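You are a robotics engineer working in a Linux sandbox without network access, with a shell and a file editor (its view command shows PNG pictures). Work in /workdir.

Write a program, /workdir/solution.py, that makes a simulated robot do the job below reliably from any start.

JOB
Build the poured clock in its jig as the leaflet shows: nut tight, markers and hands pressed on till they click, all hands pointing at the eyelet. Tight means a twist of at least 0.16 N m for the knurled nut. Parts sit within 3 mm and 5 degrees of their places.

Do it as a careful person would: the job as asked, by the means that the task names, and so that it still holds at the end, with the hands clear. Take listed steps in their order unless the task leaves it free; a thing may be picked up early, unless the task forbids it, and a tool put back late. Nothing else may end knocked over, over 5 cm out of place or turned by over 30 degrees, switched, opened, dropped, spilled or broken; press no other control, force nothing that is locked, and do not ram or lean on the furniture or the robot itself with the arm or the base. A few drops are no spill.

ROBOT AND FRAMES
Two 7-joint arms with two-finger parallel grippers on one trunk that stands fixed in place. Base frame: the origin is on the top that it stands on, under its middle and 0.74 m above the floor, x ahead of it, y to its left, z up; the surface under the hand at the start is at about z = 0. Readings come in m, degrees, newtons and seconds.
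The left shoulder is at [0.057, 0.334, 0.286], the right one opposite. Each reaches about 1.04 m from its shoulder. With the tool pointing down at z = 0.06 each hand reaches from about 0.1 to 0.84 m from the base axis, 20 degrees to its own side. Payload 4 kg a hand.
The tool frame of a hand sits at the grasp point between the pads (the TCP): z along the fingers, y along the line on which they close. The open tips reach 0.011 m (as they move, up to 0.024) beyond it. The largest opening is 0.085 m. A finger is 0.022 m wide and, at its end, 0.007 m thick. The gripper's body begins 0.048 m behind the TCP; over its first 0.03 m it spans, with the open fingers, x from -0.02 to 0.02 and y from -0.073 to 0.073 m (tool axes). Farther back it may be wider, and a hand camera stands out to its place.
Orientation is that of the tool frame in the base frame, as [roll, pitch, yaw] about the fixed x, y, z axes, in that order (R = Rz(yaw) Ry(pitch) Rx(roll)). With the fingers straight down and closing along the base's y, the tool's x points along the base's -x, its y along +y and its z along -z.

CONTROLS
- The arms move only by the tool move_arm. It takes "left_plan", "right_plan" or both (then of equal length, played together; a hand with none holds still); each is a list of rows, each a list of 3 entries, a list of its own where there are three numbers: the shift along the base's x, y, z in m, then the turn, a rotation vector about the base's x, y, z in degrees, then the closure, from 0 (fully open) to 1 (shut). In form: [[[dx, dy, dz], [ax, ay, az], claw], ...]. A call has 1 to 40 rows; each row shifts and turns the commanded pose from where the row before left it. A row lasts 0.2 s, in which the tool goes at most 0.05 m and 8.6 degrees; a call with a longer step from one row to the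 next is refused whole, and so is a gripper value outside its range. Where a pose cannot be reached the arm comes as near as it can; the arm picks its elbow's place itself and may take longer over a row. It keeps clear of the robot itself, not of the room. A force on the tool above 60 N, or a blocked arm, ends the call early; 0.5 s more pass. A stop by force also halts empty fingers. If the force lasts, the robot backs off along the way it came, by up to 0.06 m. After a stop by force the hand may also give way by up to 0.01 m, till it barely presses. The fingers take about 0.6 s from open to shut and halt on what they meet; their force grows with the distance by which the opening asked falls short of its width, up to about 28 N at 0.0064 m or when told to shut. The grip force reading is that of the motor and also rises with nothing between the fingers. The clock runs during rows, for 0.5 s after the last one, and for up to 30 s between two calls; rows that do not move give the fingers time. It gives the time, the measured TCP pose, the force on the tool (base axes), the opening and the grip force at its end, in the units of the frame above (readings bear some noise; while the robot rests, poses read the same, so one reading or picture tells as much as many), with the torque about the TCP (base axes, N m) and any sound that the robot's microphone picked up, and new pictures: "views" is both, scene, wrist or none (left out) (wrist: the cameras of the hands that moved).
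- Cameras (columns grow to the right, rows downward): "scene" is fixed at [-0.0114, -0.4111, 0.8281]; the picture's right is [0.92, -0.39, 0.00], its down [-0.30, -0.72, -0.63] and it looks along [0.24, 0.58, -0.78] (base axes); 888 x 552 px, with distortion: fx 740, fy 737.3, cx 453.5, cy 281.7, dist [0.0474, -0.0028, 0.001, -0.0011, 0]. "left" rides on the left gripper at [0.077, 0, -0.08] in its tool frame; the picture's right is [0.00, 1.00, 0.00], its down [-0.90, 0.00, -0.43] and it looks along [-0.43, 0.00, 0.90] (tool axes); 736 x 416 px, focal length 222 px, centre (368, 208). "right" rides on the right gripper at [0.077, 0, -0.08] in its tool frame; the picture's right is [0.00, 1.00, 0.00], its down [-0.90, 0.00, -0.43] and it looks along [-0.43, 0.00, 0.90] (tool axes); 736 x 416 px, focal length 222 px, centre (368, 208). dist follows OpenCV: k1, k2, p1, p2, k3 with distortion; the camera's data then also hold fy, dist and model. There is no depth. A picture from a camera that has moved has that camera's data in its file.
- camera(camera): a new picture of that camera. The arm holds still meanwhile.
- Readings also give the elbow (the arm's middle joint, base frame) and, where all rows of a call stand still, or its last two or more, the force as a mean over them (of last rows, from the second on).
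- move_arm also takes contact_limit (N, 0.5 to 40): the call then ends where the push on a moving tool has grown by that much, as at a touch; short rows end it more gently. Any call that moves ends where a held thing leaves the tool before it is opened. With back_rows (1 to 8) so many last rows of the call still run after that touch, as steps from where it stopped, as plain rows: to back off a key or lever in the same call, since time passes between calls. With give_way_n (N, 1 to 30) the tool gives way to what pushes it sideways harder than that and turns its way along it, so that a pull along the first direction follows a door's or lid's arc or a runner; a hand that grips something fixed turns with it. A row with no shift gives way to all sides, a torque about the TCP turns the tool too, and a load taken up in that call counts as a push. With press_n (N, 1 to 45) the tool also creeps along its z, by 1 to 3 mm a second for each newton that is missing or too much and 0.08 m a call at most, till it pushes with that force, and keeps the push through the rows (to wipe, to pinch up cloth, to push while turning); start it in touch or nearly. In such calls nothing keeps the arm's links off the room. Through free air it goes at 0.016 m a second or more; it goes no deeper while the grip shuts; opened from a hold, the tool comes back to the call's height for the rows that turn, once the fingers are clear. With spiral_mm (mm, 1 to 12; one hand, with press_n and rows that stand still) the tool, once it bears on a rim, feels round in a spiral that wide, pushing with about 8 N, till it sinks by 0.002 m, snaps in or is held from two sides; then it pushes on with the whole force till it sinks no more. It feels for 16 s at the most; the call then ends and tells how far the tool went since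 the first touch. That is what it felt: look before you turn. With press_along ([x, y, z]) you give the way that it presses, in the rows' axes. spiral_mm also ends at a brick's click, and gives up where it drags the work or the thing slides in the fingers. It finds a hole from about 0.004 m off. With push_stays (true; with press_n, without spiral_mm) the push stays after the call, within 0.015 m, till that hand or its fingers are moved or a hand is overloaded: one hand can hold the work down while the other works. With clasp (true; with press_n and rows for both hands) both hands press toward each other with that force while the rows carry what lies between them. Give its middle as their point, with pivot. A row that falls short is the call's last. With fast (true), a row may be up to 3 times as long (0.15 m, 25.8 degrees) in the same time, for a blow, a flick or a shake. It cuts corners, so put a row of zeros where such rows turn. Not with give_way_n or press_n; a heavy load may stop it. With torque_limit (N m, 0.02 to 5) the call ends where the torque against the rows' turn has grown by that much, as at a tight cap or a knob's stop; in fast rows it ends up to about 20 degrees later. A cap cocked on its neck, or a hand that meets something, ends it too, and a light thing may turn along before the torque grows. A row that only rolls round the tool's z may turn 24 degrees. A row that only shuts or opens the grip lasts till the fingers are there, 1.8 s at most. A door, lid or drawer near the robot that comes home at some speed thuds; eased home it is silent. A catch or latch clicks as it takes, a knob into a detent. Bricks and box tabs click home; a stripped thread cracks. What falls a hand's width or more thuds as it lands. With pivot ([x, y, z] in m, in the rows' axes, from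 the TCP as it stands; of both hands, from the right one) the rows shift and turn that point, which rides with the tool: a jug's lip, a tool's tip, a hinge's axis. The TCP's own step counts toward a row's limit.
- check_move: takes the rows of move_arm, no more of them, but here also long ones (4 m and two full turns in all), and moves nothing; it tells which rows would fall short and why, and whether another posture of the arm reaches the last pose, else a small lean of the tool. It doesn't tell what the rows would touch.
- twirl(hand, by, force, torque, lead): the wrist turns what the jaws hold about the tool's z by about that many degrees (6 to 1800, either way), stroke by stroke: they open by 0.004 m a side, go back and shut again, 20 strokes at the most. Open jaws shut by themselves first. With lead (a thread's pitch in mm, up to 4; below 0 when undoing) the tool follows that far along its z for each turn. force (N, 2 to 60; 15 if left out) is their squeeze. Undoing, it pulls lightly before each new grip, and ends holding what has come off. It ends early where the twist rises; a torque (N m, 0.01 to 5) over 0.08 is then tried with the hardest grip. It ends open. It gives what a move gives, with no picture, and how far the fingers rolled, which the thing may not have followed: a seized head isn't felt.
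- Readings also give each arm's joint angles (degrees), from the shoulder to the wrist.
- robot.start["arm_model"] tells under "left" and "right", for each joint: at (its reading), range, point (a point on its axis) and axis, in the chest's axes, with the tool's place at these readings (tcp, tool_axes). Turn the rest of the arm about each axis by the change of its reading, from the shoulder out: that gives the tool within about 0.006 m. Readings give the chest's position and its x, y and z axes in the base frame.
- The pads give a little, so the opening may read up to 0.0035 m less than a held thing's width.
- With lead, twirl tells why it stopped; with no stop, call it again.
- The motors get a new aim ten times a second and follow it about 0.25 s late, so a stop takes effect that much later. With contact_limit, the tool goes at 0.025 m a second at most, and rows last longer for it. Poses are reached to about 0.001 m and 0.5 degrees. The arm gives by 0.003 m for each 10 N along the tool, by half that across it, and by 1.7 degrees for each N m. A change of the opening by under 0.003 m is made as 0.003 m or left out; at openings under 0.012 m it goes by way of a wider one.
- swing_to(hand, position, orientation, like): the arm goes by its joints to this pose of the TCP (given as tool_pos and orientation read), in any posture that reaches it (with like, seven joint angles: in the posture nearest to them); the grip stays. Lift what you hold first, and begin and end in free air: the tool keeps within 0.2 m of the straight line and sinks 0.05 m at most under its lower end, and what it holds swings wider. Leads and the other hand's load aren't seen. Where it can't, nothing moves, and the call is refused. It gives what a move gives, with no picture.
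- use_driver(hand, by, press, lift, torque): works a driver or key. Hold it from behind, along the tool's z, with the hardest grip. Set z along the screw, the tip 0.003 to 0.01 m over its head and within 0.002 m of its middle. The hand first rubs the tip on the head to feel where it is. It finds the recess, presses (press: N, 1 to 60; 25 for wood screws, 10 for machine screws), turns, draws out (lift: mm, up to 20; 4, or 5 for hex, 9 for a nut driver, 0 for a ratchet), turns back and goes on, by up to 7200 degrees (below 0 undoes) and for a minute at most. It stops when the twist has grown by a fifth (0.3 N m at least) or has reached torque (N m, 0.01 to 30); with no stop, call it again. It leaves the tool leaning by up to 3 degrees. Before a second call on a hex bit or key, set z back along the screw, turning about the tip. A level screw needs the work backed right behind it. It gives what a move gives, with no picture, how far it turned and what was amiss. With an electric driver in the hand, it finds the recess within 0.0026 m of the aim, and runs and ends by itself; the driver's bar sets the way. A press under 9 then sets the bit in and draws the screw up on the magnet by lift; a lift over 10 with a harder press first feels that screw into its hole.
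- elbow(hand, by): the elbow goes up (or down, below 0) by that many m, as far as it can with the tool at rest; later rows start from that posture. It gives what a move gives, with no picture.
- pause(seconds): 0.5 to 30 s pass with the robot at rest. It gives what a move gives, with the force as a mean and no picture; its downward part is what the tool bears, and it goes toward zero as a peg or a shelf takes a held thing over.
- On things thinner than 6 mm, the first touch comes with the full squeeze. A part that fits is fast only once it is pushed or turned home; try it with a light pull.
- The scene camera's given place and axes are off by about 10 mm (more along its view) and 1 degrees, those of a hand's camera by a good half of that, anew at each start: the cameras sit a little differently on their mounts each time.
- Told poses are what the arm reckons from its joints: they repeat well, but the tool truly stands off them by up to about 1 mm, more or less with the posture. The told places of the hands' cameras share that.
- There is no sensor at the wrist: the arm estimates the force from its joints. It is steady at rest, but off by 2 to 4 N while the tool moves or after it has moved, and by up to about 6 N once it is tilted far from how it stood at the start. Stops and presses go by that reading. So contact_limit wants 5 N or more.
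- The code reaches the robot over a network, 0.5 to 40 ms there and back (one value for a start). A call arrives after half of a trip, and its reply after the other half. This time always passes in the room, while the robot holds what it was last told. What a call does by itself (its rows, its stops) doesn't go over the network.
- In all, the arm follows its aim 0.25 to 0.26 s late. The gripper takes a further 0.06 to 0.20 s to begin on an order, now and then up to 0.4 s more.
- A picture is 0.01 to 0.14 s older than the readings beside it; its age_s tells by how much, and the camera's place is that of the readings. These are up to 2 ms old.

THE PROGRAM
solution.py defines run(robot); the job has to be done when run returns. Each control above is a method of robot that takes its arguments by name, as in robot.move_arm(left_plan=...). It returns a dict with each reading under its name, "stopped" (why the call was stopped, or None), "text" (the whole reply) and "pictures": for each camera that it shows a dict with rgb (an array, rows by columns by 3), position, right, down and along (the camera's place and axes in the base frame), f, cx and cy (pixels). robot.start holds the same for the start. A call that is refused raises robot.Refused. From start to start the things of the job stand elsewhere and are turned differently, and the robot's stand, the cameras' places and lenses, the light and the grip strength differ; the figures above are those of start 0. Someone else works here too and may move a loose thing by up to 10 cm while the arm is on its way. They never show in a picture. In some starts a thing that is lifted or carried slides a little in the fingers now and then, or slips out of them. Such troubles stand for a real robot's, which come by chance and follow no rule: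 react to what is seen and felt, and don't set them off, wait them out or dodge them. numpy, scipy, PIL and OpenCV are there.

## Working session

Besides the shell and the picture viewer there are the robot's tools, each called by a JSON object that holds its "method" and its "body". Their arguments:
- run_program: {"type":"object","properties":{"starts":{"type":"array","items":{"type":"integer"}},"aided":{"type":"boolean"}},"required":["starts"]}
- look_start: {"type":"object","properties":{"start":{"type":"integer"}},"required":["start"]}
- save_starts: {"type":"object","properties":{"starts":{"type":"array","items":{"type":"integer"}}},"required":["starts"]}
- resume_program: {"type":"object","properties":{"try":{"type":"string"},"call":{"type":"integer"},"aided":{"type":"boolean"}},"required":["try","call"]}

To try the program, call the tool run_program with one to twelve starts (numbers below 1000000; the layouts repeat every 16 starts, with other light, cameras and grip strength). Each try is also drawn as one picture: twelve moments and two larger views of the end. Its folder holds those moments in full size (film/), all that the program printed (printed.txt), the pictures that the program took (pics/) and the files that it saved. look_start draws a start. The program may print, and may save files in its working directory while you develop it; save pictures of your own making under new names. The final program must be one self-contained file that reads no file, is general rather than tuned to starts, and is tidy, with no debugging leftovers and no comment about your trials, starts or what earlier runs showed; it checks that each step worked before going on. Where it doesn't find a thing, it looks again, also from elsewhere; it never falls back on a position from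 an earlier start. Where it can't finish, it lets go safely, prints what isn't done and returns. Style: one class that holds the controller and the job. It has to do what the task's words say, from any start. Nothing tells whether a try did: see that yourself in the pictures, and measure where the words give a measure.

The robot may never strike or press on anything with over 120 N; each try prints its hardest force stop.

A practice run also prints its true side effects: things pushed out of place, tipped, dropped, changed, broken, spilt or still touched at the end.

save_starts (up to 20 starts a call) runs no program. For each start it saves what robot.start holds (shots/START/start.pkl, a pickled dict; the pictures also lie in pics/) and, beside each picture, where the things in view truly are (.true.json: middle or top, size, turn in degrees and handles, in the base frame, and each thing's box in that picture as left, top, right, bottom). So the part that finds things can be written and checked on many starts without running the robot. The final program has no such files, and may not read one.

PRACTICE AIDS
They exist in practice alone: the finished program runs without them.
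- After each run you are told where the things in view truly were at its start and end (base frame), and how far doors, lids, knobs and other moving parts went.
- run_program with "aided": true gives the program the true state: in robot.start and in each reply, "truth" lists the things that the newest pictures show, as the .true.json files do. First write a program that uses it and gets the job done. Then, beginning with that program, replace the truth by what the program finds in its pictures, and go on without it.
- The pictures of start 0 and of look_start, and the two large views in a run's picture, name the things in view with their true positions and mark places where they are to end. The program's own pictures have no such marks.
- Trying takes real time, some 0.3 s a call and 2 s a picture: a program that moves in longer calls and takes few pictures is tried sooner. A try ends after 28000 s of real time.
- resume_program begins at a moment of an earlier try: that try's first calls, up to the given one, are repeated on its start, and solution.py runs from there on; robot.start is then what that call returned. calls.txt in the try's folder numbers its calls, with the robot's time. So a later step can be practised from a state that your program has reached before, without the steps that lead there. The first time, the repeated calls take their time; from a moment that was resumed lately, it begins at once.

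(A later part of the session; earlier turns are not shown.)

```bash
cd /workdir && cat src/c_shapes.py src/d_find.py
```

```text
# ---------------------------------------------------------------- the kit's parts as shapes

def circle(radius, at=(0, 0), count=None):
    angles = np.linspace(0, 2 * np.pi, count or int(np.clip(radius * 3, 12, 90)), endpoint=False)
    return np.c_[np.cos(angles), np.sin(angles)] * radius + at


def square(half):
    return np.array([(half, half), (-half, half), (-half, -half), (half, -half)], float)


def raised(points, z):
    return np.c_[points, np.full(len(points), z)]


def contour(corners, z, spacing=None):
    """Points, tangents and lengths round a level loop: at its corners, or spaced along its sides."""
    corners = raised(corners, z)
    sides = np.roll(corners, -1, 0) - corners
    if spacing is None:
        return np.c_[corners, unit(sides + np.roll(sides, 1, 0)), np.linalg.norm(sides, axis=1)]
    return np.vstack([stroke(corner, corner + side, spacing) for corner, side in zip(corners, sides)])


def stroke(start, end, spacing):
    length = np.linalg.norm(end - start)
    count = int(np.ceil(length / spacing))
    along = (np.arange(count)[:, None] + 0.5) / count
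    return np.c_[start + along * (end - start), np.tile([*(end - start) / length, length / count], (count, 1))]


def solid(corners, low, high, spacing=None):
    """An upright convex body; without a spacing it is round, and its sides show only as an outline."""
    corners = np.array(corners, float)
    normals = raised(unit((np.roll(corners, -1, 0) - corners)[:, ::-1] * [1, -1]), 0)
    planes = np.vstack([np.c_[normals, (normals[:, :2] * corners).sum(1)], [0, 0, 1, high], [0, 0, -1, -low]])
    rims = [contour(corners, z, spacing) for z in ((low, high) if high - low > 2 else (high,))]
    return SimpleNamespace(corners=corners, low=low, high=high, planes=planes, rims=np.vstack(rims))


def corners_of(body):
    return np.vstack([raised(body.corners, body.low), raised(body.corners, body.high)])


def outline(part, eye):
    """The edges of a part that show from the eye, all in the part's own frame."""
    edges = part.lines + [body.rims for body in part.solids]
    for body in part.solids:
        facing = body.planes[:-2, :3] @ eye > body.planes[:-2, 3]
        if body.high - body.low > 4:
            edges += [stroke(np.r_[corner, body.low + 0.5], np.r_[corner, body.high - 0.5], 2)
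                      for corner in body.corners[facing != np.roll(facing, 1)]]
    edges = np.vstack(edges)
    for body in part.solids:
        outside = edges[:, :3] @ body.planes[:, :3].T - body.planes[:, 3] + 0.05
        rate = (eye - edges[:, :3]) @ body.planes[:, :3].T + 1e-9
        enter = np.where(rate < 0, -outside / rate, 0).max(1)
        leave = np.where(rate > 0, -outside / rate, 1).min(1)
        edges = edges[np.maximum(enter, 0) > leave]
    return edges


def cue(tint, height, radius, rings=()):
    """What gives a part away from afar: a patch of a tint, or circles, at a height over its foot."""
    return SimpleNamespace(tint=tint, height=height, radius=radius, rings=rings)


def kit_part(name, solids, lines=(), tint=None, paint=(), middle=0.0, repeat=0, **facts):
    """A part: its bodies and lines, points that show its tint, and the turn after which it looks the same."""
    return SimpleNamespace(name=name, solids=solids, lines=list(lines), tint=tint, paint=np.array(paint, float),
                           middle=middle * UP, repeat=repeat, **facts)


def washer(name, radius, thickness, tint, seat, tips, thread=0.0):
    return kit_part(name, [solid(circle(radius), 0, thickness)], [contour(circle(BORE), thickness)], tint,
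                    raised(circle((radius + BORE) / 2, count=8), thickness), kind="washer", top=thickness,
                    cue=cue(tint, thickness, radius, (radius, BORE)), width=2 * radius, rests=(16.0,), seat=seat,
                    landing=seat + thread, tips=tips, straddle=15.0)


def marker(name, radius, peg, tint, paint):
    return kit_part(name, [solid(circle(radius), 5, 15), solid(circle(peg), 0, 5)], [], tint, paint, 10.0,
                    kind="marker", top=15.0, cue=cue(tint, 11, radius), width=2 * radius, peg=2 * peg,
                    rests=(0.0, TRAY_TOP - 5), seat=48.0, tips=7.5, straddle=0.0)


def clock_hand(name, hub, bore, top, blade, length, tint, seat):
    taper = length - 2.5 * blade
    shape = [(hub - 1, -blade), (taper, -blade), (length, -0.5), (length, 0.5), (taper, blade), (hub - 1, blade)]
    paint = [(x, 0, top - 1) for x in (-0.7 * hub, 0.7 * hub, 0.4 * length, 0.7 * length)]
    return kit_part(name, [solid(circle(hub), 0, top), solid(shape, 3.5, 5, 2.5)],
                    [contour(circle(bore), top)] if bore else [], tint, paint, repeat=360, kind="hand", top=top,
                    cue=cue(tint, top, hub, (hub, bore) if bore else (hub,)), width=2 * hub, rests=(14.0,), seat=seat,
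                    tips=0.5, straddle=2 * bore + 2.5 if bore else 0.0)


def jig_wall(start, span):
    arc = np.array([toward(angle)[:2] for angle in np.arange(start, start + span + 1, 15)])
    return np.vstack([81 * arc, 68 * arc[::-1]])


BORE = 5.15
EYELET = 50.0
JIG_BASE = 10.0
TRAY_TOP = 14.0
POCKET_FLOOR = 28.0
HOURS = [74 * toward(-30 * hour) for hour in range(12)]

JIG = kit_part("jig", [], [contour(jig_wall(start, 150), 46, 7) for start in (-75, 105)]
               + [contour(square(half), 34, 5) for half in (28.7, 34)],
               repeat=180, kind="jig", top=46.0, cue=cue(None, 46, 81, (68, 81)), rests=(0.0,))
JIG_BULK = kit_part("jig", [solid(square(82), 0, JIG_BASE), solid(square(34), 10, 34), solid(circle(3, (EYELET, 0)), 10, 58)]
                    + [solid(jig_wall(start, 15), 10, 46) for start in [*range(-75, 75, 15), *range(105, 255, 15)]])
ROBOT_BULK = kit_part("robot", [solid(circle(50, (57, 334 * side)), 0, 300) for side in (-1, 1)]
                      + [solid(circle(50), 0, 100), solid(circle(25), 0, 400), solid(square(1) * (72, 27), 0, 110)])
FACE_STAND = kit_part("stand", [solid(circle(55), 0, 8), solid(circle(45), 8, 45)])
MOVEMENT = kit_part("movement", [solid(square(27.5), 0, 16, 3), solid(circle(5), 16, 36.5),
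                                 solid(circle(3.5), 36.5, 44), solid(circle(2), 44, 55)], [], "black",
                    raised(square(18), 16), repeat=90, kind="movement", top=16.0, cue=cue("brass", 27, 6), width=56.0,
                    rests=(0.0,), seat=POCKET_FLOOR, landing=POCKET_FLOOR, tips=8.0, straddle=24.0)
FACE = kit_part("face", [solid(circle(90), 0, 6)],
                [contour(circle(5.1), 6), contour(circle(3.5, (EYELET, 0)), 6), contour(circle(6.2, (EYELET, 0)), 6)]
                + [contour(circle(3.8 if hour % 3 else 4.8, place[:2]), 6) for hour, place in enumerate(HOURS)],
                repeat=360, kind="face", top=6.0, cue=cue(None, 6, 90, (90,)), width=180.0, rests=(45.0,), seat=47.0)
RUBBER = washer("rubber washer", 13.6, 3.0, "black", 44.0, -1.5)
STEEL = washer("steel washer", 11.8, 1.6, "plain", 53.0, -3.0)
NUT = washer("nut", 11.2, 8.0, "brass", 54.6, 1.2, 5.4)
LARGE = marker("large marker", 7.7, 3.3, "brass", raised(circle(6, count=8), 7))
SMALL = marker("small marker", 6.0, 2.5, "white", np.outer((6, 10, 14), UP))
HOUR_HAND = clock_hand("hour hand", 8.1, 3.5, 5.8, 4.6, 50.0, "black", 65.0)
MINUTE_HAND = clock_hand("minute hand", 7.1, 2.1, 5.8, 3.5, 66.0, "white", 71.0)
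SECOND_HAND = clock_hand("second hand", 5.1, 0, 7.8, 1.2, 72.0, "red", 77.0)


def resting_poses(part, levels, place):
    """How a part may rest with its middle over a place: upright on each level, a marker also toppled."""
    turns = np.arange(0, part.repeat, 3 if part is FACE else 6) if part.repeat else [0]
    poses = [frame(UP * level, rot("z", turn)) for level in levels for turn in turns]
    for level in (level for level in levels if part.kind == "marker" and level not in part.rests[1:]):
        poses.append(frame(UP * (level + 15), rot("y", 180)))
        poses += [frame(UP * (level + height), rot("z", turn) @ rot("y", tilt)) @ frame(-part.middle)
                  for tilt, height in ((90, part.width / 2), (45, (part.width / 2 + 5) * 0.707))
                  for turn in range(0, 360, 20)]
    return [shifted(pose, place * [1, 1, 0]) for pose in poses]


# ---------------------------------------------------------------- finding parts in pictures

def grid_over(low, high, cell):
    xs, ys = (np.arange(a, b, cell) for a, b in zip(low, high))
    return np.stack(np.meshgrid(xs, ys, [0.0], indexing="ij"), -1)[:, :, 0]


def laid_flat(view, image, grid):
    """What an image of the view shows at the points of a level grid."""
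    steps = np.array([grid[0, 1] - grid[0, 0], grid[1, 0] - grid[0, 0], grid[0, 0] - view.pose[:3, 3]])
    lens = np.array([[view.f, 0, view.centre[0]], [0, view.f, view.centre[1]], [0, 0, 1]])
    return cv2.warpPerspective(image, lens @ (steps @ view.pose[:3, :3]).T, grid.shape[1::-1],
                               flags=cv2.WARP_INVERSE_MAP | cv2.INTER_LINEAR)


def from_above(views, grid, read):
    """The mean over the views of what they show on a level grid; near views count most."""
    total, weights = 0, np.float32(1e-3)
    for view in views:
        weight = cv2.erode(laid_flat(view, layer(view, "worth"), grid), np.ones((3, 3)))[..., None]
        total = total + np.atleast_3d(read(view)) * weight
        weights = weights + weight
    return total / weights


def likely_places(views, cue, level, low, high, count):
    """Where the views agree on a cue, the likeliest place first."""
    cell = 3.0 if cue.radius > 40 else 1.5
    grid = grid_over(low, high, cell) + UP * (level + cue.height)
    across = grid_over(*np.outer([-1, 1], [1, 1]) * (np.ceil(cue.radius * 1.8 / cell) + [[0], [0.5]]) * cell, cell)
    radius, angle = np.linalg.norm(across, axis=2), np.arctan2(across[..., 0], across[..., 1])

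    def match(image, kernel, scale):
        return cv2.filter2D(image, -1, kernel / scale.sum(), borderType=cv2.BORDER_CONSTANT)

    score = 1.0
    if cue.tint:
        tint = from_above(views, grid, lambda view: laid_flat(view, layer(view, cue.tint), grid))[..., 0]
        inner, outer = radius < cue.radius * 0.9, abs(radius / cue.radius - 1.55) < 0.25
        score = match(tint, inner, inner) - (0 if cue.rings else 0.8 * match(tint, outer, outer))
    if cue.rings:
        field = from_above(views, grid, lambda view: edge_field(laid_flat(view, colours(view), grid), 0.6))
        band = sum(np.exp(-((radius - ring) / cell) ** 2) for ring in cue.rings)
        score = score * np.maximum(0, sum(match(field[..., i], band * wave(2 * angle), band)
                                          for i, wave in enumerate((np.cos, np.sin))))
    peaks = np.argwhere((score == ndimage.maximum_filter(score, int(2 * cue.radius / cell) | 1)) & (score > 0.06))
    peaks = sorted(map(tuple, peaks), key=lambda peak: -score[peak])[:count]
    return [(score[peak], grid[peak] * [1, 1, 0]) for peak in peaks]


def best_views(views, place, count):
    """The views that show a place best, from sides that differ."""
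    worth = np.array([sample(layer(view, "worth"), project(view, place + raised(square(8), 0))).min() for view in views])
    sides = unit(np.array([view.pose[:3, 3] for view in views]) - place)
    worth[worth < 0.15 * worth.max()] = 0
    chosen = []
    while len(chosen) < count and worth.any():
        chosen.append(views[worth.argmax()])
        worth *= np.minimum(1, np.linalg.norm(sides - sides[worth.argmax()], axis=1) / 0.8)
    return chosen


def projected_edges(view, part, pose):
    """A part's visible edge points, and their pixel places, normals and lengths in the view."""
    edges = outline(part, apply(np.linalg.inv(pose), view.pose[:3, 3]))
    pixels = project(view, apply(pose, edges[:, :3]))
    along = project(view, apply(pose, edges[:, :3] + 0.1 * edges[:, 3:6])) - pixels
    seen = sample(view.clear, pixels) > 0
    lengths = np.linalg.norm(along, axis=1) * 10 * edges[:, 6]
    return edges[seen, :3], pixels[seen], unit(along[seen, ::-1] * [1, -1]), lengths[seen]


def best_shift(views, part, pose, shifts, doubts=0.0):
    """Tries a pose at each shift: edges found count for it, edges missing against it."""
    total = np.zeros(len(shifts)) - doubts
    for view in views:
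        points, _, normals, lengths = projected_edges(view, part, pose)
        field = sample(layer(view, "edges"), project(view, apply(pose, points) + shifts[:, None]))
        doubled = np.c_[normals[:, 0] ** 2 - normals[:, 1] ** 2, 2 * normals.prod(1)]
        total += ((field * doubled).sum(2) - 0.3) @ lengths
    return total.max(), shifted(pose, shifts[total.argmax()])


def nearest_edges(view, pixels, normals, reach):
    """How far along its normal each pixel's edge lies, and how sure that edge is."""
    steps = np.arange(-reach - 1, reach + 1.01, 0.25)
    line = pixels[:, None] + normals[:, None] * steps[:, None]
    lines = np.array([line + side * normals[:, None, ::-1] * [1, -1] for side in (-0.7, 0, 0.7)])
    profile = sample(colours(view), lines, cv2.INTER_CUBIC).mean(0)
    slope, steps = np.linalg.norm(profile[:, 4:] - profile[:, :-4], axis=2), steps[3:-3]
    before, here, after = slope[:, :-2], slope[:, 1:-1], slope[:, 2:]
    worth = (here >= after) * (here > before) * np.sqrt(here) * np.exp(-(steps / reach) ** 2)
    best = np.arange(len(pixels)), worth.argmax(1)
    bend = np.minimum(before[best] - 2 * here[best] + after[best], -1e-6)
    offsets = steps[best[1]] + np.clip(0.125 * (before[best] - after[best]) / bend, -0.25, 0.25)
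    return offsets, ramp(here[best], 4, 18) * (worth.max(1) > 0)


def refine(views, part, pose, loose=(3, 3, 0.01, 0.01, 0.01, 5), axes=np.eye(3), wide=()):
    """Draws a pose onto the edges in the views; loose says how far it may be off along and about the axes."""
    start, total = pose, np.zeros(6)
    pivot = frame(apply(pose, part.middle), axes)
    for reach in (*wide, 2.5, 1.5, 1, 1):
        rows = []
        for view in views:
            points, pixels, normals, lengths = projected_edges(view, part, pose)
            points = apply(pose, points)
            lever = np.radians(points - apply(pose, part.middle))
            motions = [*axes.T, *(np.cross(axis, lever) for axis in axes.T)]
            rates = [((project(view, points + 0.01 * motion) - pixels) * normals).sum(1) * 100 for motion in motions]
            rows.append(np.column_stack([*nearest_edges(view, pixels, normals, reach), lengths, *rates]))
        rows = np.vstack(rows)
        offsets, sure, lengths, rates = rows[:, 0], rows[:, 1], rows[:, 2], rows[:, 3:]
        prior, change = 1 / np.square(loose), np.zeros(6)
        for _ in range(8):
            weights = sure / (1 + ((offsets - rates @ change) / (0.35 * reach)) ** 2) ** 2
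            change = np.linalg.solve((rates.T * weights) @ rates + np.diag(prior),
                                     (rates.T * weights) @ offsets - prior * total)
        total += change
        pose = pivot @ nudge(total) @ np.linalg.inv(pivot) @ start
    hits = sure * np.exp(-((offsets - rates @ change) / 0.7) ** 2)
    tint = share_of(views, part.tint, apply(pose, part.paint)) if part.tint else 1.0
    fit = hits @ lengths / (lengths.sum() + 1)
    return SimpleNamespace(part=part, pose=pose, views=views, gain=(hits - 0.35) @ lengths / len(views), fit=fit,
                           quality=fit * ramp(tint, 0.1, 0.45))


def as_expected(seen):
    """Whether a part shows where it should be; glare may wash out its tint, but not its edges."""
    return seen.quality > SURE or seen.fit > 0.55


def place_of(thing):
    return apply(thing.pose, thing.part.middle)


def share_of(views, tint, points):
    """How much of the points shows a tint, from 0 to 1."""
    seen, tints = (np.array([sample(image(view), project(view, points)) for view in views])
                   for image in (lambda view: view.clear, lambda view: layer(view, tint)))
    return float((tints * seen).sum() / (seen.sum() + 0.01))


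def identify(views, part, poses, span=3.75, **freedom):
    """The pose, among those given and their level shifts, that best explains the views."""
    shifts = grid_over([-span] * 2, [span + 0.1] * 2, 1.25).reshape(-1, 3)
    stances = {}
    for pose in poses:
        stances.setdefault(tuple(pose[2, 2:].round(1)), []).append(best_shift(views, part, pose, shifts))
    likely = [pose for tried in stances.values() for _, pose in sorted(tried, key=lambda item: -item[0])[:3]]
    return max((refine(views, part, pose, **freedom) for pose in likely), key=lambda found: found.gain)


def search(views, part, levels, low, high, known, count, **freedom):
    """The best sightings of a part within the bounds, on the bench or on top of the known things."""
    floors = heights_of(known)
    claimed = ndimage.maximum_filter(floors, 5)

    def may_rest(level, place):
        if look_up(floors, place) > 0:
            return abs(look_up(floors, place) - level) < 1
        return look_up(claimed, place) < level + 1 and (level in part.rests or level <= TRAY_TOP)

    places = [(score, place, level) for level in levels
              for score, place in likely_places(views, part.cue, level, low, high, count + 30) if may_rest(level, place)]
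    sightings, tried = [], []
    for score, place, level in sorted(places, key=lambda item: -item[0]):
        near = best_views(views, place + UP * (level + part.top), 4 if part.kind == "marker" else 3)
        if near and len(tried) < count + 3 * len(levels) and all(apart(place, other) > 10 for other in tried):
            tried.append(place)
            alike = [other for other in levels if abs(other - level) < 20 and may_rest(other, place)]
            found = identify(near, part, resting_poses(part, alike, place), **freedom)
            if part.kind == "marker" and not look_up(floors, place):
                on_table = place_of(found)[2] < 12
                ground = raised(circle(part.width / 2 + 9, place[:2]), 0 if on_table else TRAY_TOP)
                found.quality *= ramp(share_of(near, "table" if on_table else "wood", ground), 0.2, 0.75)
            sightings.append((found.quality * (1 + score), found))
    return [found for _, found in sorted(sightings, key=lambda item: -item[0]) if found.quality > SURE][:count]


def settled(found):
    """A sighting of a flat part, tilted or raised if its edges clearly say that it rests on something."""
    free = refine(found.views, found.part, found.pose, (3, 3, 4, 12, 12, 5), wide=(5, 4))
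    differs = askew(free.pose) or abs(place_of(free) - place_of(found))[2] > 2.5
    return free if differs and free.quality > found.quality + 0.05 else found


def tumbled(views, part, tint, place):
    """The part in any way that it may lie near a place: fitted by its silhouette, then drawn onto its edges."""
    body, span = part.solids[0], part.width / 2 + 3
    corners, centred = corners_of(body), frame(-UP * (body.low + body.high) / 2)
    patches = [[cv2.getRectSubPix(image * view.clear, (201, 201), tuple(project(view, place))) for image in
                (layer(view, tint) - 0.45, 3 * cv2.GaussianBlur(np.linalg.norm(layer(view, "edges"), axis=2), (0, 0), 1))]
               for view in views]

    def pose_from(x, flip=0):
        return frame(x[:3], rot("z", x[3]) @ rot("y", x[4] + flip) @ rot("z", x[5])) @ centred

    def misfit(x):
        points = np.vstack([apply(pose_from(x), corners), place])
        total = 100 * max(0, -points[:, 2].min())
        for view, (tinted, edges) in zip(views, patches):
            pixels, inside, rim = project(view, points), np.zeros_like(tinted), np.zeros_like(edges)
            hull = cv2.convexHull(np.int32(8 * (pixels[:-1] - pixels[-1] + 100)))
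            total -= np.vdot(cv2.fillConvexPoly(inside, hull, 1, shift=3), tinted)
            total -= np.vdot(cv2.polylines(rim, [hull], True, 1, shift=3), edges)
        return total

    bounds = [*(place[:2, None] + [-span, span]), (max(0, place[2] - 2 * span), place[2] + 2 * span),
              (0, 360), (-90, 90), (0, part.repeat)]
    best = differential_evolution(misfit, bounds, seed=0, maxiter=70, tol=0.003, polish=False).x
    return max((refine(views, part, pose_from(best, flip), (2, 2, 2, 5, 5, 5), wide=(4,)) for flip in (0, 180)),
               key=lambda found: found.gain)


def rummage(views, part, low, high, known):
    """Sightings of a part that has fallen and may lie askew on anything."""
    if part.kind == "hand" or part.tint in (None, "plain"):
        return []
    tint = "pitch black" if part.tint == "black" else part.tint
    floors, alike = heights_of(known), [place_of(thing) for thing in known if thing.part.tint == part.tint]
    patches = [(score, place + UP * height) for height in range(6, 70, 8)
               for score, place in likely_places(views, cue(tint, height, 0.45 * part.width), 0, low, high, 20)
               if look_up(floors, place) < 90 and all(apart(place, other) > 12 for other in alike)]
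    places = []
    for _, place in sorted(patches, key=lambda item: -item[0]):
        if all(apart(place, other) > part.width for other in places):
            places.append(place)
    sightings = [tumbled(near, part, tint, place) for place in places[:3] for near in [best_views(views, place, 4)] if near]
    for found in sightings:
        found.quality *= 1.0 if part is MOVEMENT else 0.72  # a small shape that may turn freely fits many a speck
    return [found for found in sightings if found.quality > SURE]


# ---------------------------------------------------------------- free room

def footprints(views):
    """Where something stands on the bench: no two views see the bare table through a spot just above it."""
    grid = grid_over(BENCH_LOW, BENCH_HIGH, BENCH_CELL) + 9 * UP
    through = sum(laid_flat(view, layer(view, "table") * (layer(view, "worth") > 0.03), grid) for view in views)
    gaps, _ = ndimage.label(~ndimage.binary_closing(through < 1.3, iterations=2))
    return ndimage.binary_opening((gaps == 0) | (np.bincount(gaps.ravel())[gaps] < 300), iterations=2)


def heights_of(things):
    """A map of the bench that tells how high these things stand."""
    heights = np.zeros(np.ceil((BENCH_HIGH - BENCH_LOW) / BENCH_CELL).astype(int), np.float32)
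    bodies = [apply(thing.pose, corners_of(body)) for thing in things for body in thing.part.solids]
    for corners in sorted(bodies, key=lambda corners: corners[:, 2].max()):
        cells = np.round((corners[:, :2] - BENCH_LOW) / BENCH_CELL).astype(np.int32)
        cv2.fillConvexPoly(heights, cv2.convexHull(cells[:, ::-1].copy()), corners[:, 2].max())
    return heights


def look_up(chart, points):
    cells = np.round((points[..., :2] - BENCH_LOW) / BENCH_CELL).astype(int)
    return chart[tuple(np.moveaxis(np.clip(cells, 0, np.array(chart.shape[:2]) - 1), -1, 0))]


def with_margins(heights):
    return np.dstack([cv2.dilate(heights, cv2.getStructuringElement(cv2.MORPH_ELLIPSE, (size, size)))
                      for size in (1, 3, 5, 9)])


@lru_cache
def hand_points(opening):
    """Points all over the fingers, the gripper, its camera and the wrist, in the tool frame."""
    points = [block[0] + x * (block[4] - block[0]) + np.array([1 - y, y, 0, 0]) @ (block[:4] - block[0]) * (1 - z)
              + np.array([0, 0, 1 - y, y]) @ (block[:4] - block[0]) * z
              for block in gripper_boxes(opening) for x in np.linspace(0, 1, 5) for y in (0, 0.5, 1)
              for z in (0, 0.15, 0.4, 1)]
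    return np.vstack([points, raised(square(20) + CAMERA[:2], CAMERA[2] + 15)]
                     + [raised(circle(50, count=12), z) for z in (-110, -170, -230)])


def blocks_sight(room, pose, place):
    """Whether something tall stands between a hand's camera and a place."""
    line = place + np.outer(np.linspace(0.3, 1, 20), apply(pose, CAMERA) - place)
    return bool((look_up(room, line)[:, 3] > np.maximum(line[:, 2], 60)).any())


def crowding(room, pose, opening):
    """A cost for how near a hand comes to what stands round it; room holds the heights with their margins."""
    points = apply(pose, hand_points(round(opening)))
    inside = look_up(room, points) > points[:, 2:]
    return float(np.sqrt(inside.sum(0)) @ [3, 0.8, 0.25, 0.08])
```

```bash
cd /workdir && cat src/b_camera.py; cat dev/main.py; cat dev/hd25.py dev/x24.py; cat dev/ed.py
```

```text
# ---------------------------------------------------------------- pictures

def gripper_boxes(opening):
    """The gripper as convex blocks, each given by its corners in the tool frame."""
    tip, gap = fingertip(opening), opening / 2
    blocks = [[(x, y, z) for x in (-20, 20) for y, z in ((-73, -48), (73, -48), (-45, -110), (45, -110))]]
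    for side in (-1, 1):
        blocks.append([(x, side * y, z) for x in (-11, 11)
                       for y, z in ((gap, tip), (gap + 7, tip), (gap, tip - 38), (gap + 15, tip - 38))])
        blocks.append([(x, side * y, z) for x in (-19, 19)
                       for y, z in ((gap, tip - 38), (gap + 24, tip - 38), (8, -48), (73, -48))])
    return np.array(blocks, float)


def view_from(picture, camera, tool, opening):
    """A picture with its camera as the robot tells it, and the pose and opening of the hand that took it."""
    axes = Rotation.from_matrix(np.array([picture[key] for key in ("right", "down", "along")]).T).as_matrix()
    told = frame(np.array(picture["position"]) * 1000, axes)
    view = SimpleNamespace(raw=np.ascontiguousarray(picture["rgb"]), told=told, tool=tool, opening=opening,
                           f=picture["f"], centre=np.array([picture["cx"], picture["cy"]]) - 0.5)
    return corrected(view, camera)


def corrected(view, camera):
    """Applies what is known of the camera: its mount, its arm's offset and its colour cast."""
    view.pose = view.told @ camera.mount
    hidden = np.zeros(view.raw.shape[:2], np.uint8)
    for block in gripper_boxes(view.opening):
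        corners = project(view, apply(view.tool, np.maximum(block, [-99, -99, -85])))
        cv2.fillConvexPoly(hidden, cv2.convexHull(np.clip(corners, -3000, 3000).astype(np.int32)), 1)
    view.clear = 1 - cv2.dilate(hidden, np.ones((5, 5)), borderValue=1)
    view.pose = shifted(view.pose, -camera.offset)
    view.balance = np.diag(128 / camera.grey)
    view.maps = {}
    return view


def colours(view):
    return cv2.transform(view.raw.astype(np.float32), view.balance)


def project(view, points):
    local = (np.asarray(points, float) - view.pose[:3, 3]) @ view.pose[:3, :3]
    return local[..., :2] / np.maximum(local[..., 2:], 1.0) * view.f + view.centre


def sample(image, pixels, method=cv2.INTER_LINEAR):
    """The image at any array of pixel places; zero outside it."""
    flat = np.clip(pixels, -10, 10000).astype(np.float32).reshape(-1, 2)
    padded = np.concatenate([flat, np.zeros((512 - len(flat) % 512, 2), np.float32)]).reshape(-1, 512, 2)
    values = cv2.remap(image, padded, None, method).reshape(-1, *image.shape[2:])[:len(flat)]
    return values.reshape(pixels.shape[:-1] + image.shape[2:])


def match_features(views):
    """For each spot seen in two views: the views' numbers and the rays to it in the cameras' axes."""
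    sift, matcher = cv2.SIFT_create(contrastThreshold=0.015, enable_precise_upscale=True), cv2.BFMatcher()
    features = []
    for view in views:
        points, looks = sift.detectAndCompute(view.raw.mean(2).astype(np.uint8), view.clear)
        small = [i for i, point in enumerate(points) if point.size < 10]
        flat = (np.array([points[i].pt for i in small]) - view.centre) / view.f
        features.append((unit(np.c_[flat, np.ones(len(flat))]), looks[small]))
    pairs = np.array([(i, j, *features[i][0][best.queryIdx], *features[j][0][best.trainIdx])
                      for i in range(len(views)) for j in range(i)
                      if np.linalg.norm(views[i].told[:3, 3] - views[j].told[:3, 3]) > 40
                      for best, second in matcher.knnMatch(features[i][1], features[j][1], k=2)
                      if best.distance < 0.75 * second.distance])
    pairs = pairs[np.linalg.norm(pairs[:, 2:5] - pairs[:, 5:], axis=1) > 0.03]
    return pairs[:, :2].astype(int), pairs[:, 2:].reshape(-1, 2, 3)


def nudge(x):
    """The small motion that three shifts and a rotation vector stand for."""
    return frame(x[:3], Rotation.from_rotvec(x[3:6], degrees=True).as_matrix())


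def measure_camera(views):
    """The mount and colour cast of a hand's camera, from spots that its views have in common."""
    numbers, rays = match_features(views)
    told = np.array([view.told for view in views])

    def lines(x):
        poses = (told @ nudge(x))[numbers]
        return poses[..., :3, 3], np.einsum("npij,npj->npi", poses[..., :3, :3], rays)

    def misses(x):
        origins, ways = lines(x)
        normals = np.cross((origins[:, 1] - origins[:, 0])[:, None], ways)
        return views[0].f * (normals[:, 0] * ways[:, 1]).sum(1) / np.linalg.norm(normals, axis=(1, 2))

    x, spread = np.zeros(6), np.array([12, 12, 16, 0.8, 0.8, 0.8])
    for scale in (6, 3, 1.5, 0.6):
        x = least_squares(lambda x: np.r_[np.arctan(misses(x) / scale), x / spread], x, x_scale=spread, max_nfev=30).x
    origins, ways = lines(x)
    good = (abs(misses(x)) < 0.7) & ((ways[:, 0] * ways[:, 1]).sum(1) < 0.97)
    across = np.eye(3) - ways[good, :, :, None] * ways[good, :, None, :]
    spots = np.linalg.solve(across.sum(1), np.einsum("npij,npj->ni", across, origins[good])[..., None])[..., 0]
    pixels = np.concatenate([view.raw[view.clear > 0][::9] for view in views]).astype(float)
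    plain = np.ptp(pixels, axis=1) < 0.22 * pixels.max(1)
    return SimpleNamespace(mount=nudge(x), offset=np.zeros(3), grey=np.median(pixels[plain], 0), spots=spots)


def edge_field(image, blur=0.8):
    """Edge direction at twice its angle, with a length from 0 to 1 that tells how clear the edge is."""
    smooth = cv2.GaussianBlur(image, (0, 0), blur)
    dx, dy = (cv2.Sobel(smooth, cv2.CV_32F, a, 1 - a, scale=0.125) for a in (1, 0))
    xx, yy, xy = (cv2.transform(product, np.ones((1, 3))) for product in (dx * dx, dy * dy, dx * dy))
    return np.dstack([xx - yy, 2 * xy]) / (xx + yy + 80 / blur)[..., None]


def ramp(values, low, high):
    return np.clip((values - low) / (high - low), 0, 1)


def worth_of_pixels(view):
    """Falls with the distance to the bench and the slant of the sight line; zero on the gripper."""
    rows, columns = np.indices(view.clear.shape)
    rays = np.dstack([columns - view.centre[0], rows - view.centre[1], np.full(rows.shape, view.f)])
    steep = np.maximum(0, -unit(rays) @ view.pose[2, :3])
    return view.clear * (200 / view.pose[2, 3] * steep ** 2) ** 2


def tint_map(view, name):
    """How well each pixel fits the named tint, from 0 to 1."""
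    red, green, blue = cv2.split(cv2.GaussianBlur(colours(view), (0, 0), 0.7) + 1)
    light = (red + green + blue) / 3
    typical = np.median(light[view.clear > 0])
    if name == "black":
        return ramp(np.maximum(red, green) / typical, 0.8, 0.6) * ramp(blue / red, 0.6, 0.8)
    if name == "pitch black":
        return ramp(np.maximum(red, green) / typical, 0.62, 0.4) * ramp(blue / red, 0.6, 0.8)
    if name == "brass":
        return ramp(blue / green, 0.7, 0.55) * ramp(green / red, 0.6, 0.72) * ramp(green / red, 1.12, 1.04)
    if name == "red":
        return ramp(green / red, 0.56, 0.42) * ramp(blue / green, 0.65, 0.85)
    if name == "wood":
        return ramp(blue / red, 0.8, 0.65) * ramp(green / red, 0.5, 0.6) * ramp(green / red, 0.98, 0.9)
    plain = ramp(np.ptp([red, green, blue], axis=0) / light, 0.26, 0.12)
    if name == "plain":
        return plain
    contrast = light / (2.0 * cv2.medianBlur(np.clip(light / 2, 0, 255).astype(np.uint8), 45) + 1)
    if name == "white":
        return plain * ramp(contrast, 1.05, 1.3)
    return plain * ramp(contrast, 1.22, 1.12) * ramp(light / typical, 0.4, 0.55)


def layer(view, name):
    """The view's edges, the worth of its pixels or one of its tints, worked out once and kept in bytes."""
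    if name not in view.maps:
        image = edge_field(colours(view)) if name == "edges" else worth_of_pixels(view) if name == "worth" \
            else tint_map(view, name)
        step = float(abs(image).max()) / 127 + 1e-9
        view.maps[name] = np.round(image / step).astype(np.int8), step
    image, step = view.maps[name]
    return np.multiply(image, step, dtype=np.float32)

def _wrap(name, after):
    f = getattr(ClockBuilder, name)
    def g(self, *a, **k):
        r = f(self, *a, **k)
        try: after(self, r, *a, **k)
        except Exception: dbg('WRAPERR', _tb.format_exc()[-300:])
        return r
    setattr(ClockBuilder, name, g)
def _desc(t):
    return '%s %s ax%s yaw%.1f q%.2f' % (t.part.name, place_of(t), np.round(t.pose[:3, 2], 1), bearing(t.pose[:3, 0]), getattr(t, 'quality', 0))
def _true(self, t):
    T = [u for u in self.robot.truth or [] if t.part.name.split()[0] in u['name']]
    if not T: return ''
    u = min(T, key=lambda u: apart(np.array(u['centre']) * 1000, place_of(t)))
    return 'TRUE %s tilt%s yaw%s' % (np.array(u['centre']) * 1000, u['tilt'], u['yaw'])
_wrap('take_stock', lambda s, r, v: [dbg('  * jig', _desc(s.jig), 'leaflet %.0f' % s.leaflet, {h: (c.offset, c.mount[:3, 3]) for h, c in s.cameras.items()})] + [dbg('  * stock', _desc(t)) for t in s.loose])
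_wrap('confirm', lambda s, r, t, v: dbg('  * confirm', _desc(t), '->', r and (place_of(r) - place_of(t), round(r.quality, 2)), _true(s, t)))
_wrap('load_seen', lambda s, r, h, v: dbg('  * held', r.part.name, 'd', (np.linalg.inv(s.pose(h)) @ r.pose)[:3, 3] - s.load[h].grip[:3, 3], 'dyaw %.1f q%.2f' % (wrap(bearing(r.pose[:3, 0]) - bearing((s.pose(h) @ s.load[h].grip)[:3, 0])), r.quality), 'at', apply(r.pose, UP * r.part.top / 2), _true(s, r)))
_wrap('feel_down', lambda s, r, h, g, *a: dbg('  * short %.1f' % r, a, s.clicked))
_wrap('go_over_best', lambda s, r, o, **k: dbg('  * over', r.hand, getattr(r, 'use', ''), r.pose[:3, 3], 'h%.0f lean%.0f cost%.1f' % (heading_of(r.pose), np.degrees(np.arccos(-r.pose[2, 2] * 0.999999)), r.cost)))
_wrap('seek', lambda s, r, *a: dbg('  * seek', _desc(r), _true(s, r)))
_wrap('feel_top', lambda s, r, h, p, q: dbg('  * top', p.name, '%.1f' % r[0]))
_wrap('line_up', lambda s, r, *a: dbg('  * lineup shift', (r[:3, 3] - s.aim[a[0]][:3, 3])[:2], 'meas-aim', s.pose(a[0])[:3, 3] - s.aim[a[0]][:3, 3]))
_wrap('pick', lambda s, r, t, *a: dbg('  * picked', t.part.name, r.use, 'w%.1f force %.1f' % (s.width(r.hand), s.state[r.hand + '_gripper_force'])))
_lu = {}
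_wrap('line_up', lambda s, r, *a: _lu.update(goal=r))
_wrap('push', lambda s, r, h, g, f: dbg('  * push', h, f, s.clicked, 'base', s.pose(h)[:3, 3] - (_lu['goal'] if s.load[h] else g)[:3, 3]))
_ident = identify
def identify(views, part, *a, **k):
    r = _ident(views, part, *a, **k)
    if part.kind in ('face', 'jig') and r.quality > 0.25: dbg('  * ident', _desc(r), 'tilt %.1f' % np.degrees(np.arccos(min(1, r.pose[2, 2]))))
    return r
_refine = refine
def refine(views, part, pose, *a, **k):
    r = _refine(views, part, pose, *a, **k)
    if k.get('wide') and part is FACE: dbg('  * wide', _desc(r), 'moved', r.pose[:3, 3] - pose[:3, 3])
    return r
_print = print
def print(*a, **k):
    _print(*a, **k)
    if 'file' not in k: dbg('!!!', *a)
def dev_main(robot):
    import os
    if os.path.exists('/workdir/dev/resume.txt'):
        src, n = [l.split() for l in open('/workdir/dev/resume.txt') if l.split()[0].split('_')[1] == os.getcwd().split('_')[-1]][0]
        d = _pk.load(open('/workdir/runs/%s/state%s.pkl' % (src, n), 'rb'))
        parts = {(p.name, len(p.solids)): p for p in globals().values() if isinstance(p, SimpleNamespace) and hasattr(p, 'solids')}
        b = ClockBuilder.__new__(ClockBuilder); b.__dict__.update(d); b.robot = robot; b.mishaps = (RuntimeError, ValueError, robot.Refused)
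        for t in b.loose + b.built + [b.jig, b.anchor]: t.part = parts[t.part.name, len(t.part.solids)]
        first = int(n)
    else:
        b = ClockBuilder(robot); first = 0
    steps = b.steps()[first:]
    last = int(os.environ.get('LAST', open('/workdir/dev/last.txt').read() if os.path.exists('/workdir/dev/last.txt') else 99))
    def marked(i, name, f):
        def g(*a):
            if g.fresh:
                g.fresh = False
                dbg('==== step %d %s after call %d t=%.0f' % (i, name, robot.n, robot.st.get('time', 0)))
                if i:
                    for t in b.loose + b.built + [b.jig, b.anchor]:
                        for v in getattr(t, 'views', []): v.maps = {}
                    if i in (1, 2, 3, 4, 5, 6, 7, 8, 12, 20): _pk.dump({k: v for k, v in b.__dict__.items() if k not in ('robot', 'steps', 'mishaps')}, open('state%d.pkl' % i, 'wb'))
            return f(*a)
        g.fresh = True
        return g
    b.steps = lambda: [(s[0], marked(i + first, s[0], s[1]), *s[2:]) for i, s in enumerate(steps) if i + first <= last]
    b.run()
    _pk.dump(b.cameras, open('cal.pkl', 'wb'))

_tum = tumbled
def tumbled(views, part, tint, place):
    r = _tum(views, part, tint, place)
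    dbg('  * tumbled', place, '->', _desc(r), 'fit %.2f' % r.fit)
    return r
SEED = 1
import os as _os
_k = int(_os.getcwd().split('start')[-1]) % 3
_kinds = [['here', 'table'], ['table', 'jig'], ['jig', 'here']]
DROPS = {n: list(_kinds[(_k + i) % 3]) for i, n in enumerate(('steel washer', 'hour hand', 'minute hand', 'second hand'))}
DROPS['rubber washer'] = [['table'], ['here'], ['here']][_k]
STEPS = (0, 1, 2, 3, 4, 5, 6, 7, 8, 12, 20, 21, 22)
import os as _os
_start = int(_os.getcwd().split('start')[-1])
_rng = np.random.default_rng(_start + SEED)
_line_up = ClockBuilder.line_up
def line_up(self, hand, place, turns, above):
    load = self.load[hand]
    todo = DROPS.get(load.part.name)
    if todo:
        kind = todo.pop(0)
        if kind == 'here':
            p = self.aim[hand][:3, 3] + np.r_[_rng.uniform(-5, 5, 2), 0]
            self.move(hand, frame(p, self.aim[hand][:3, :3]))
        else:
            if kind == 'jig':
                p = apply(self.clock, place) + _rng.uniform(15, 90) * toward(_rng.uniform(0, 360))
                p[2] = look_up(ndimage.maximum_filter(self.room()[..., 0], 45 if load.part is MOVEMENT else 15), p) + 12
            else:
                free = ndimage.distance_transform_edt(self.room()[..., 0] < 5) * BENCH_CELL
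                spots = grid_over((200, -250), (450, 330), 10).reshape(-1, 3)
                spots = spots[look_up(free, spots) > (25 if kind == 'table' else -1)]
                p = spots[_rng.integers(len(spots))].copy()
                p[2] = 35 if kind == 'table' else look_up(ndimage.maximum_filter(self.room(clutter=46)[..., 0], 25), p) + 22
            self.go_over_best([self.option(hand, frame(p, rot('z', t) @ rot('y', _rng.uniform(-10, 10))) @ np.linalg.inv(load.grip), 0, 0) for t in range(0, 360, 30)])
        dbg('  * DROP', kind, load.part.name, p)
        self.set_grip(hand, load.width + 25)
        self.move(hand, shifted(self.aim[hand], 40 * UP))
        self.set_grip(hand, 0)
        self.arrive(hand)
    return _line_up(self, hand, place, turns, above)
ClockBuilder.line_up = line_up
_steps = ClockBuilder.steps
ClockBuilder.steps = lambda self: [s for i, s in enumerate(_steps(self)) if i in STEPS]
_attempt = ClockBuilder.attempt
def attempt(self, step, *a):
    try: return _attempt(self, step, *a)
    except self.mishaps as m:
        print('FAILED STEP', m); self.lost = []
        with suppress(*self.mishaps): self.free_hands()
        self.lost = []
ClockBuilder.attempt = attempt
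TRIES = 7
def _true(self, t):
    key = {'hour': 'hour', 'minute': 'minute', 'second': 'second'}.get(t.part.name.split()[0], t.part.name.split()[0])
    T = [u for u in self.robot.truth or [] if key in u['name']]
    if not T: return ''
    u = min(T, key=lambda u: apart(np.array(u['centre']) * 1000, place_of(t)))
    return 'TRUE %s tilt%s yaw%s' % (np.array(u['centre']) * 1000, u['tilt'], u['yaw'])
A,B,C,D,E,F=['/workdir/src/'+n for n in ('a_head.py','b_camera.py','c_shapes.py','d_find.py','e_grasps.py','f_robot.py')]
def sub(p, old, new):
    s=open(p).read(); assert s.count(old)==1, (p, old[:60], s.count(old)); open(p,'w').write(s.replace(old,new))
def cut(p, a, b, new):
    """replace from marker a up to (not including) marker b; b None = end"""
    s=open(p).read(); assert s.count(a)==1,(a,s.count(a)); i=s.index(a); j=len(s) if b is None else s.index(b,i+1); open(p,'w').write(s[:i]+new+s[j:])
```

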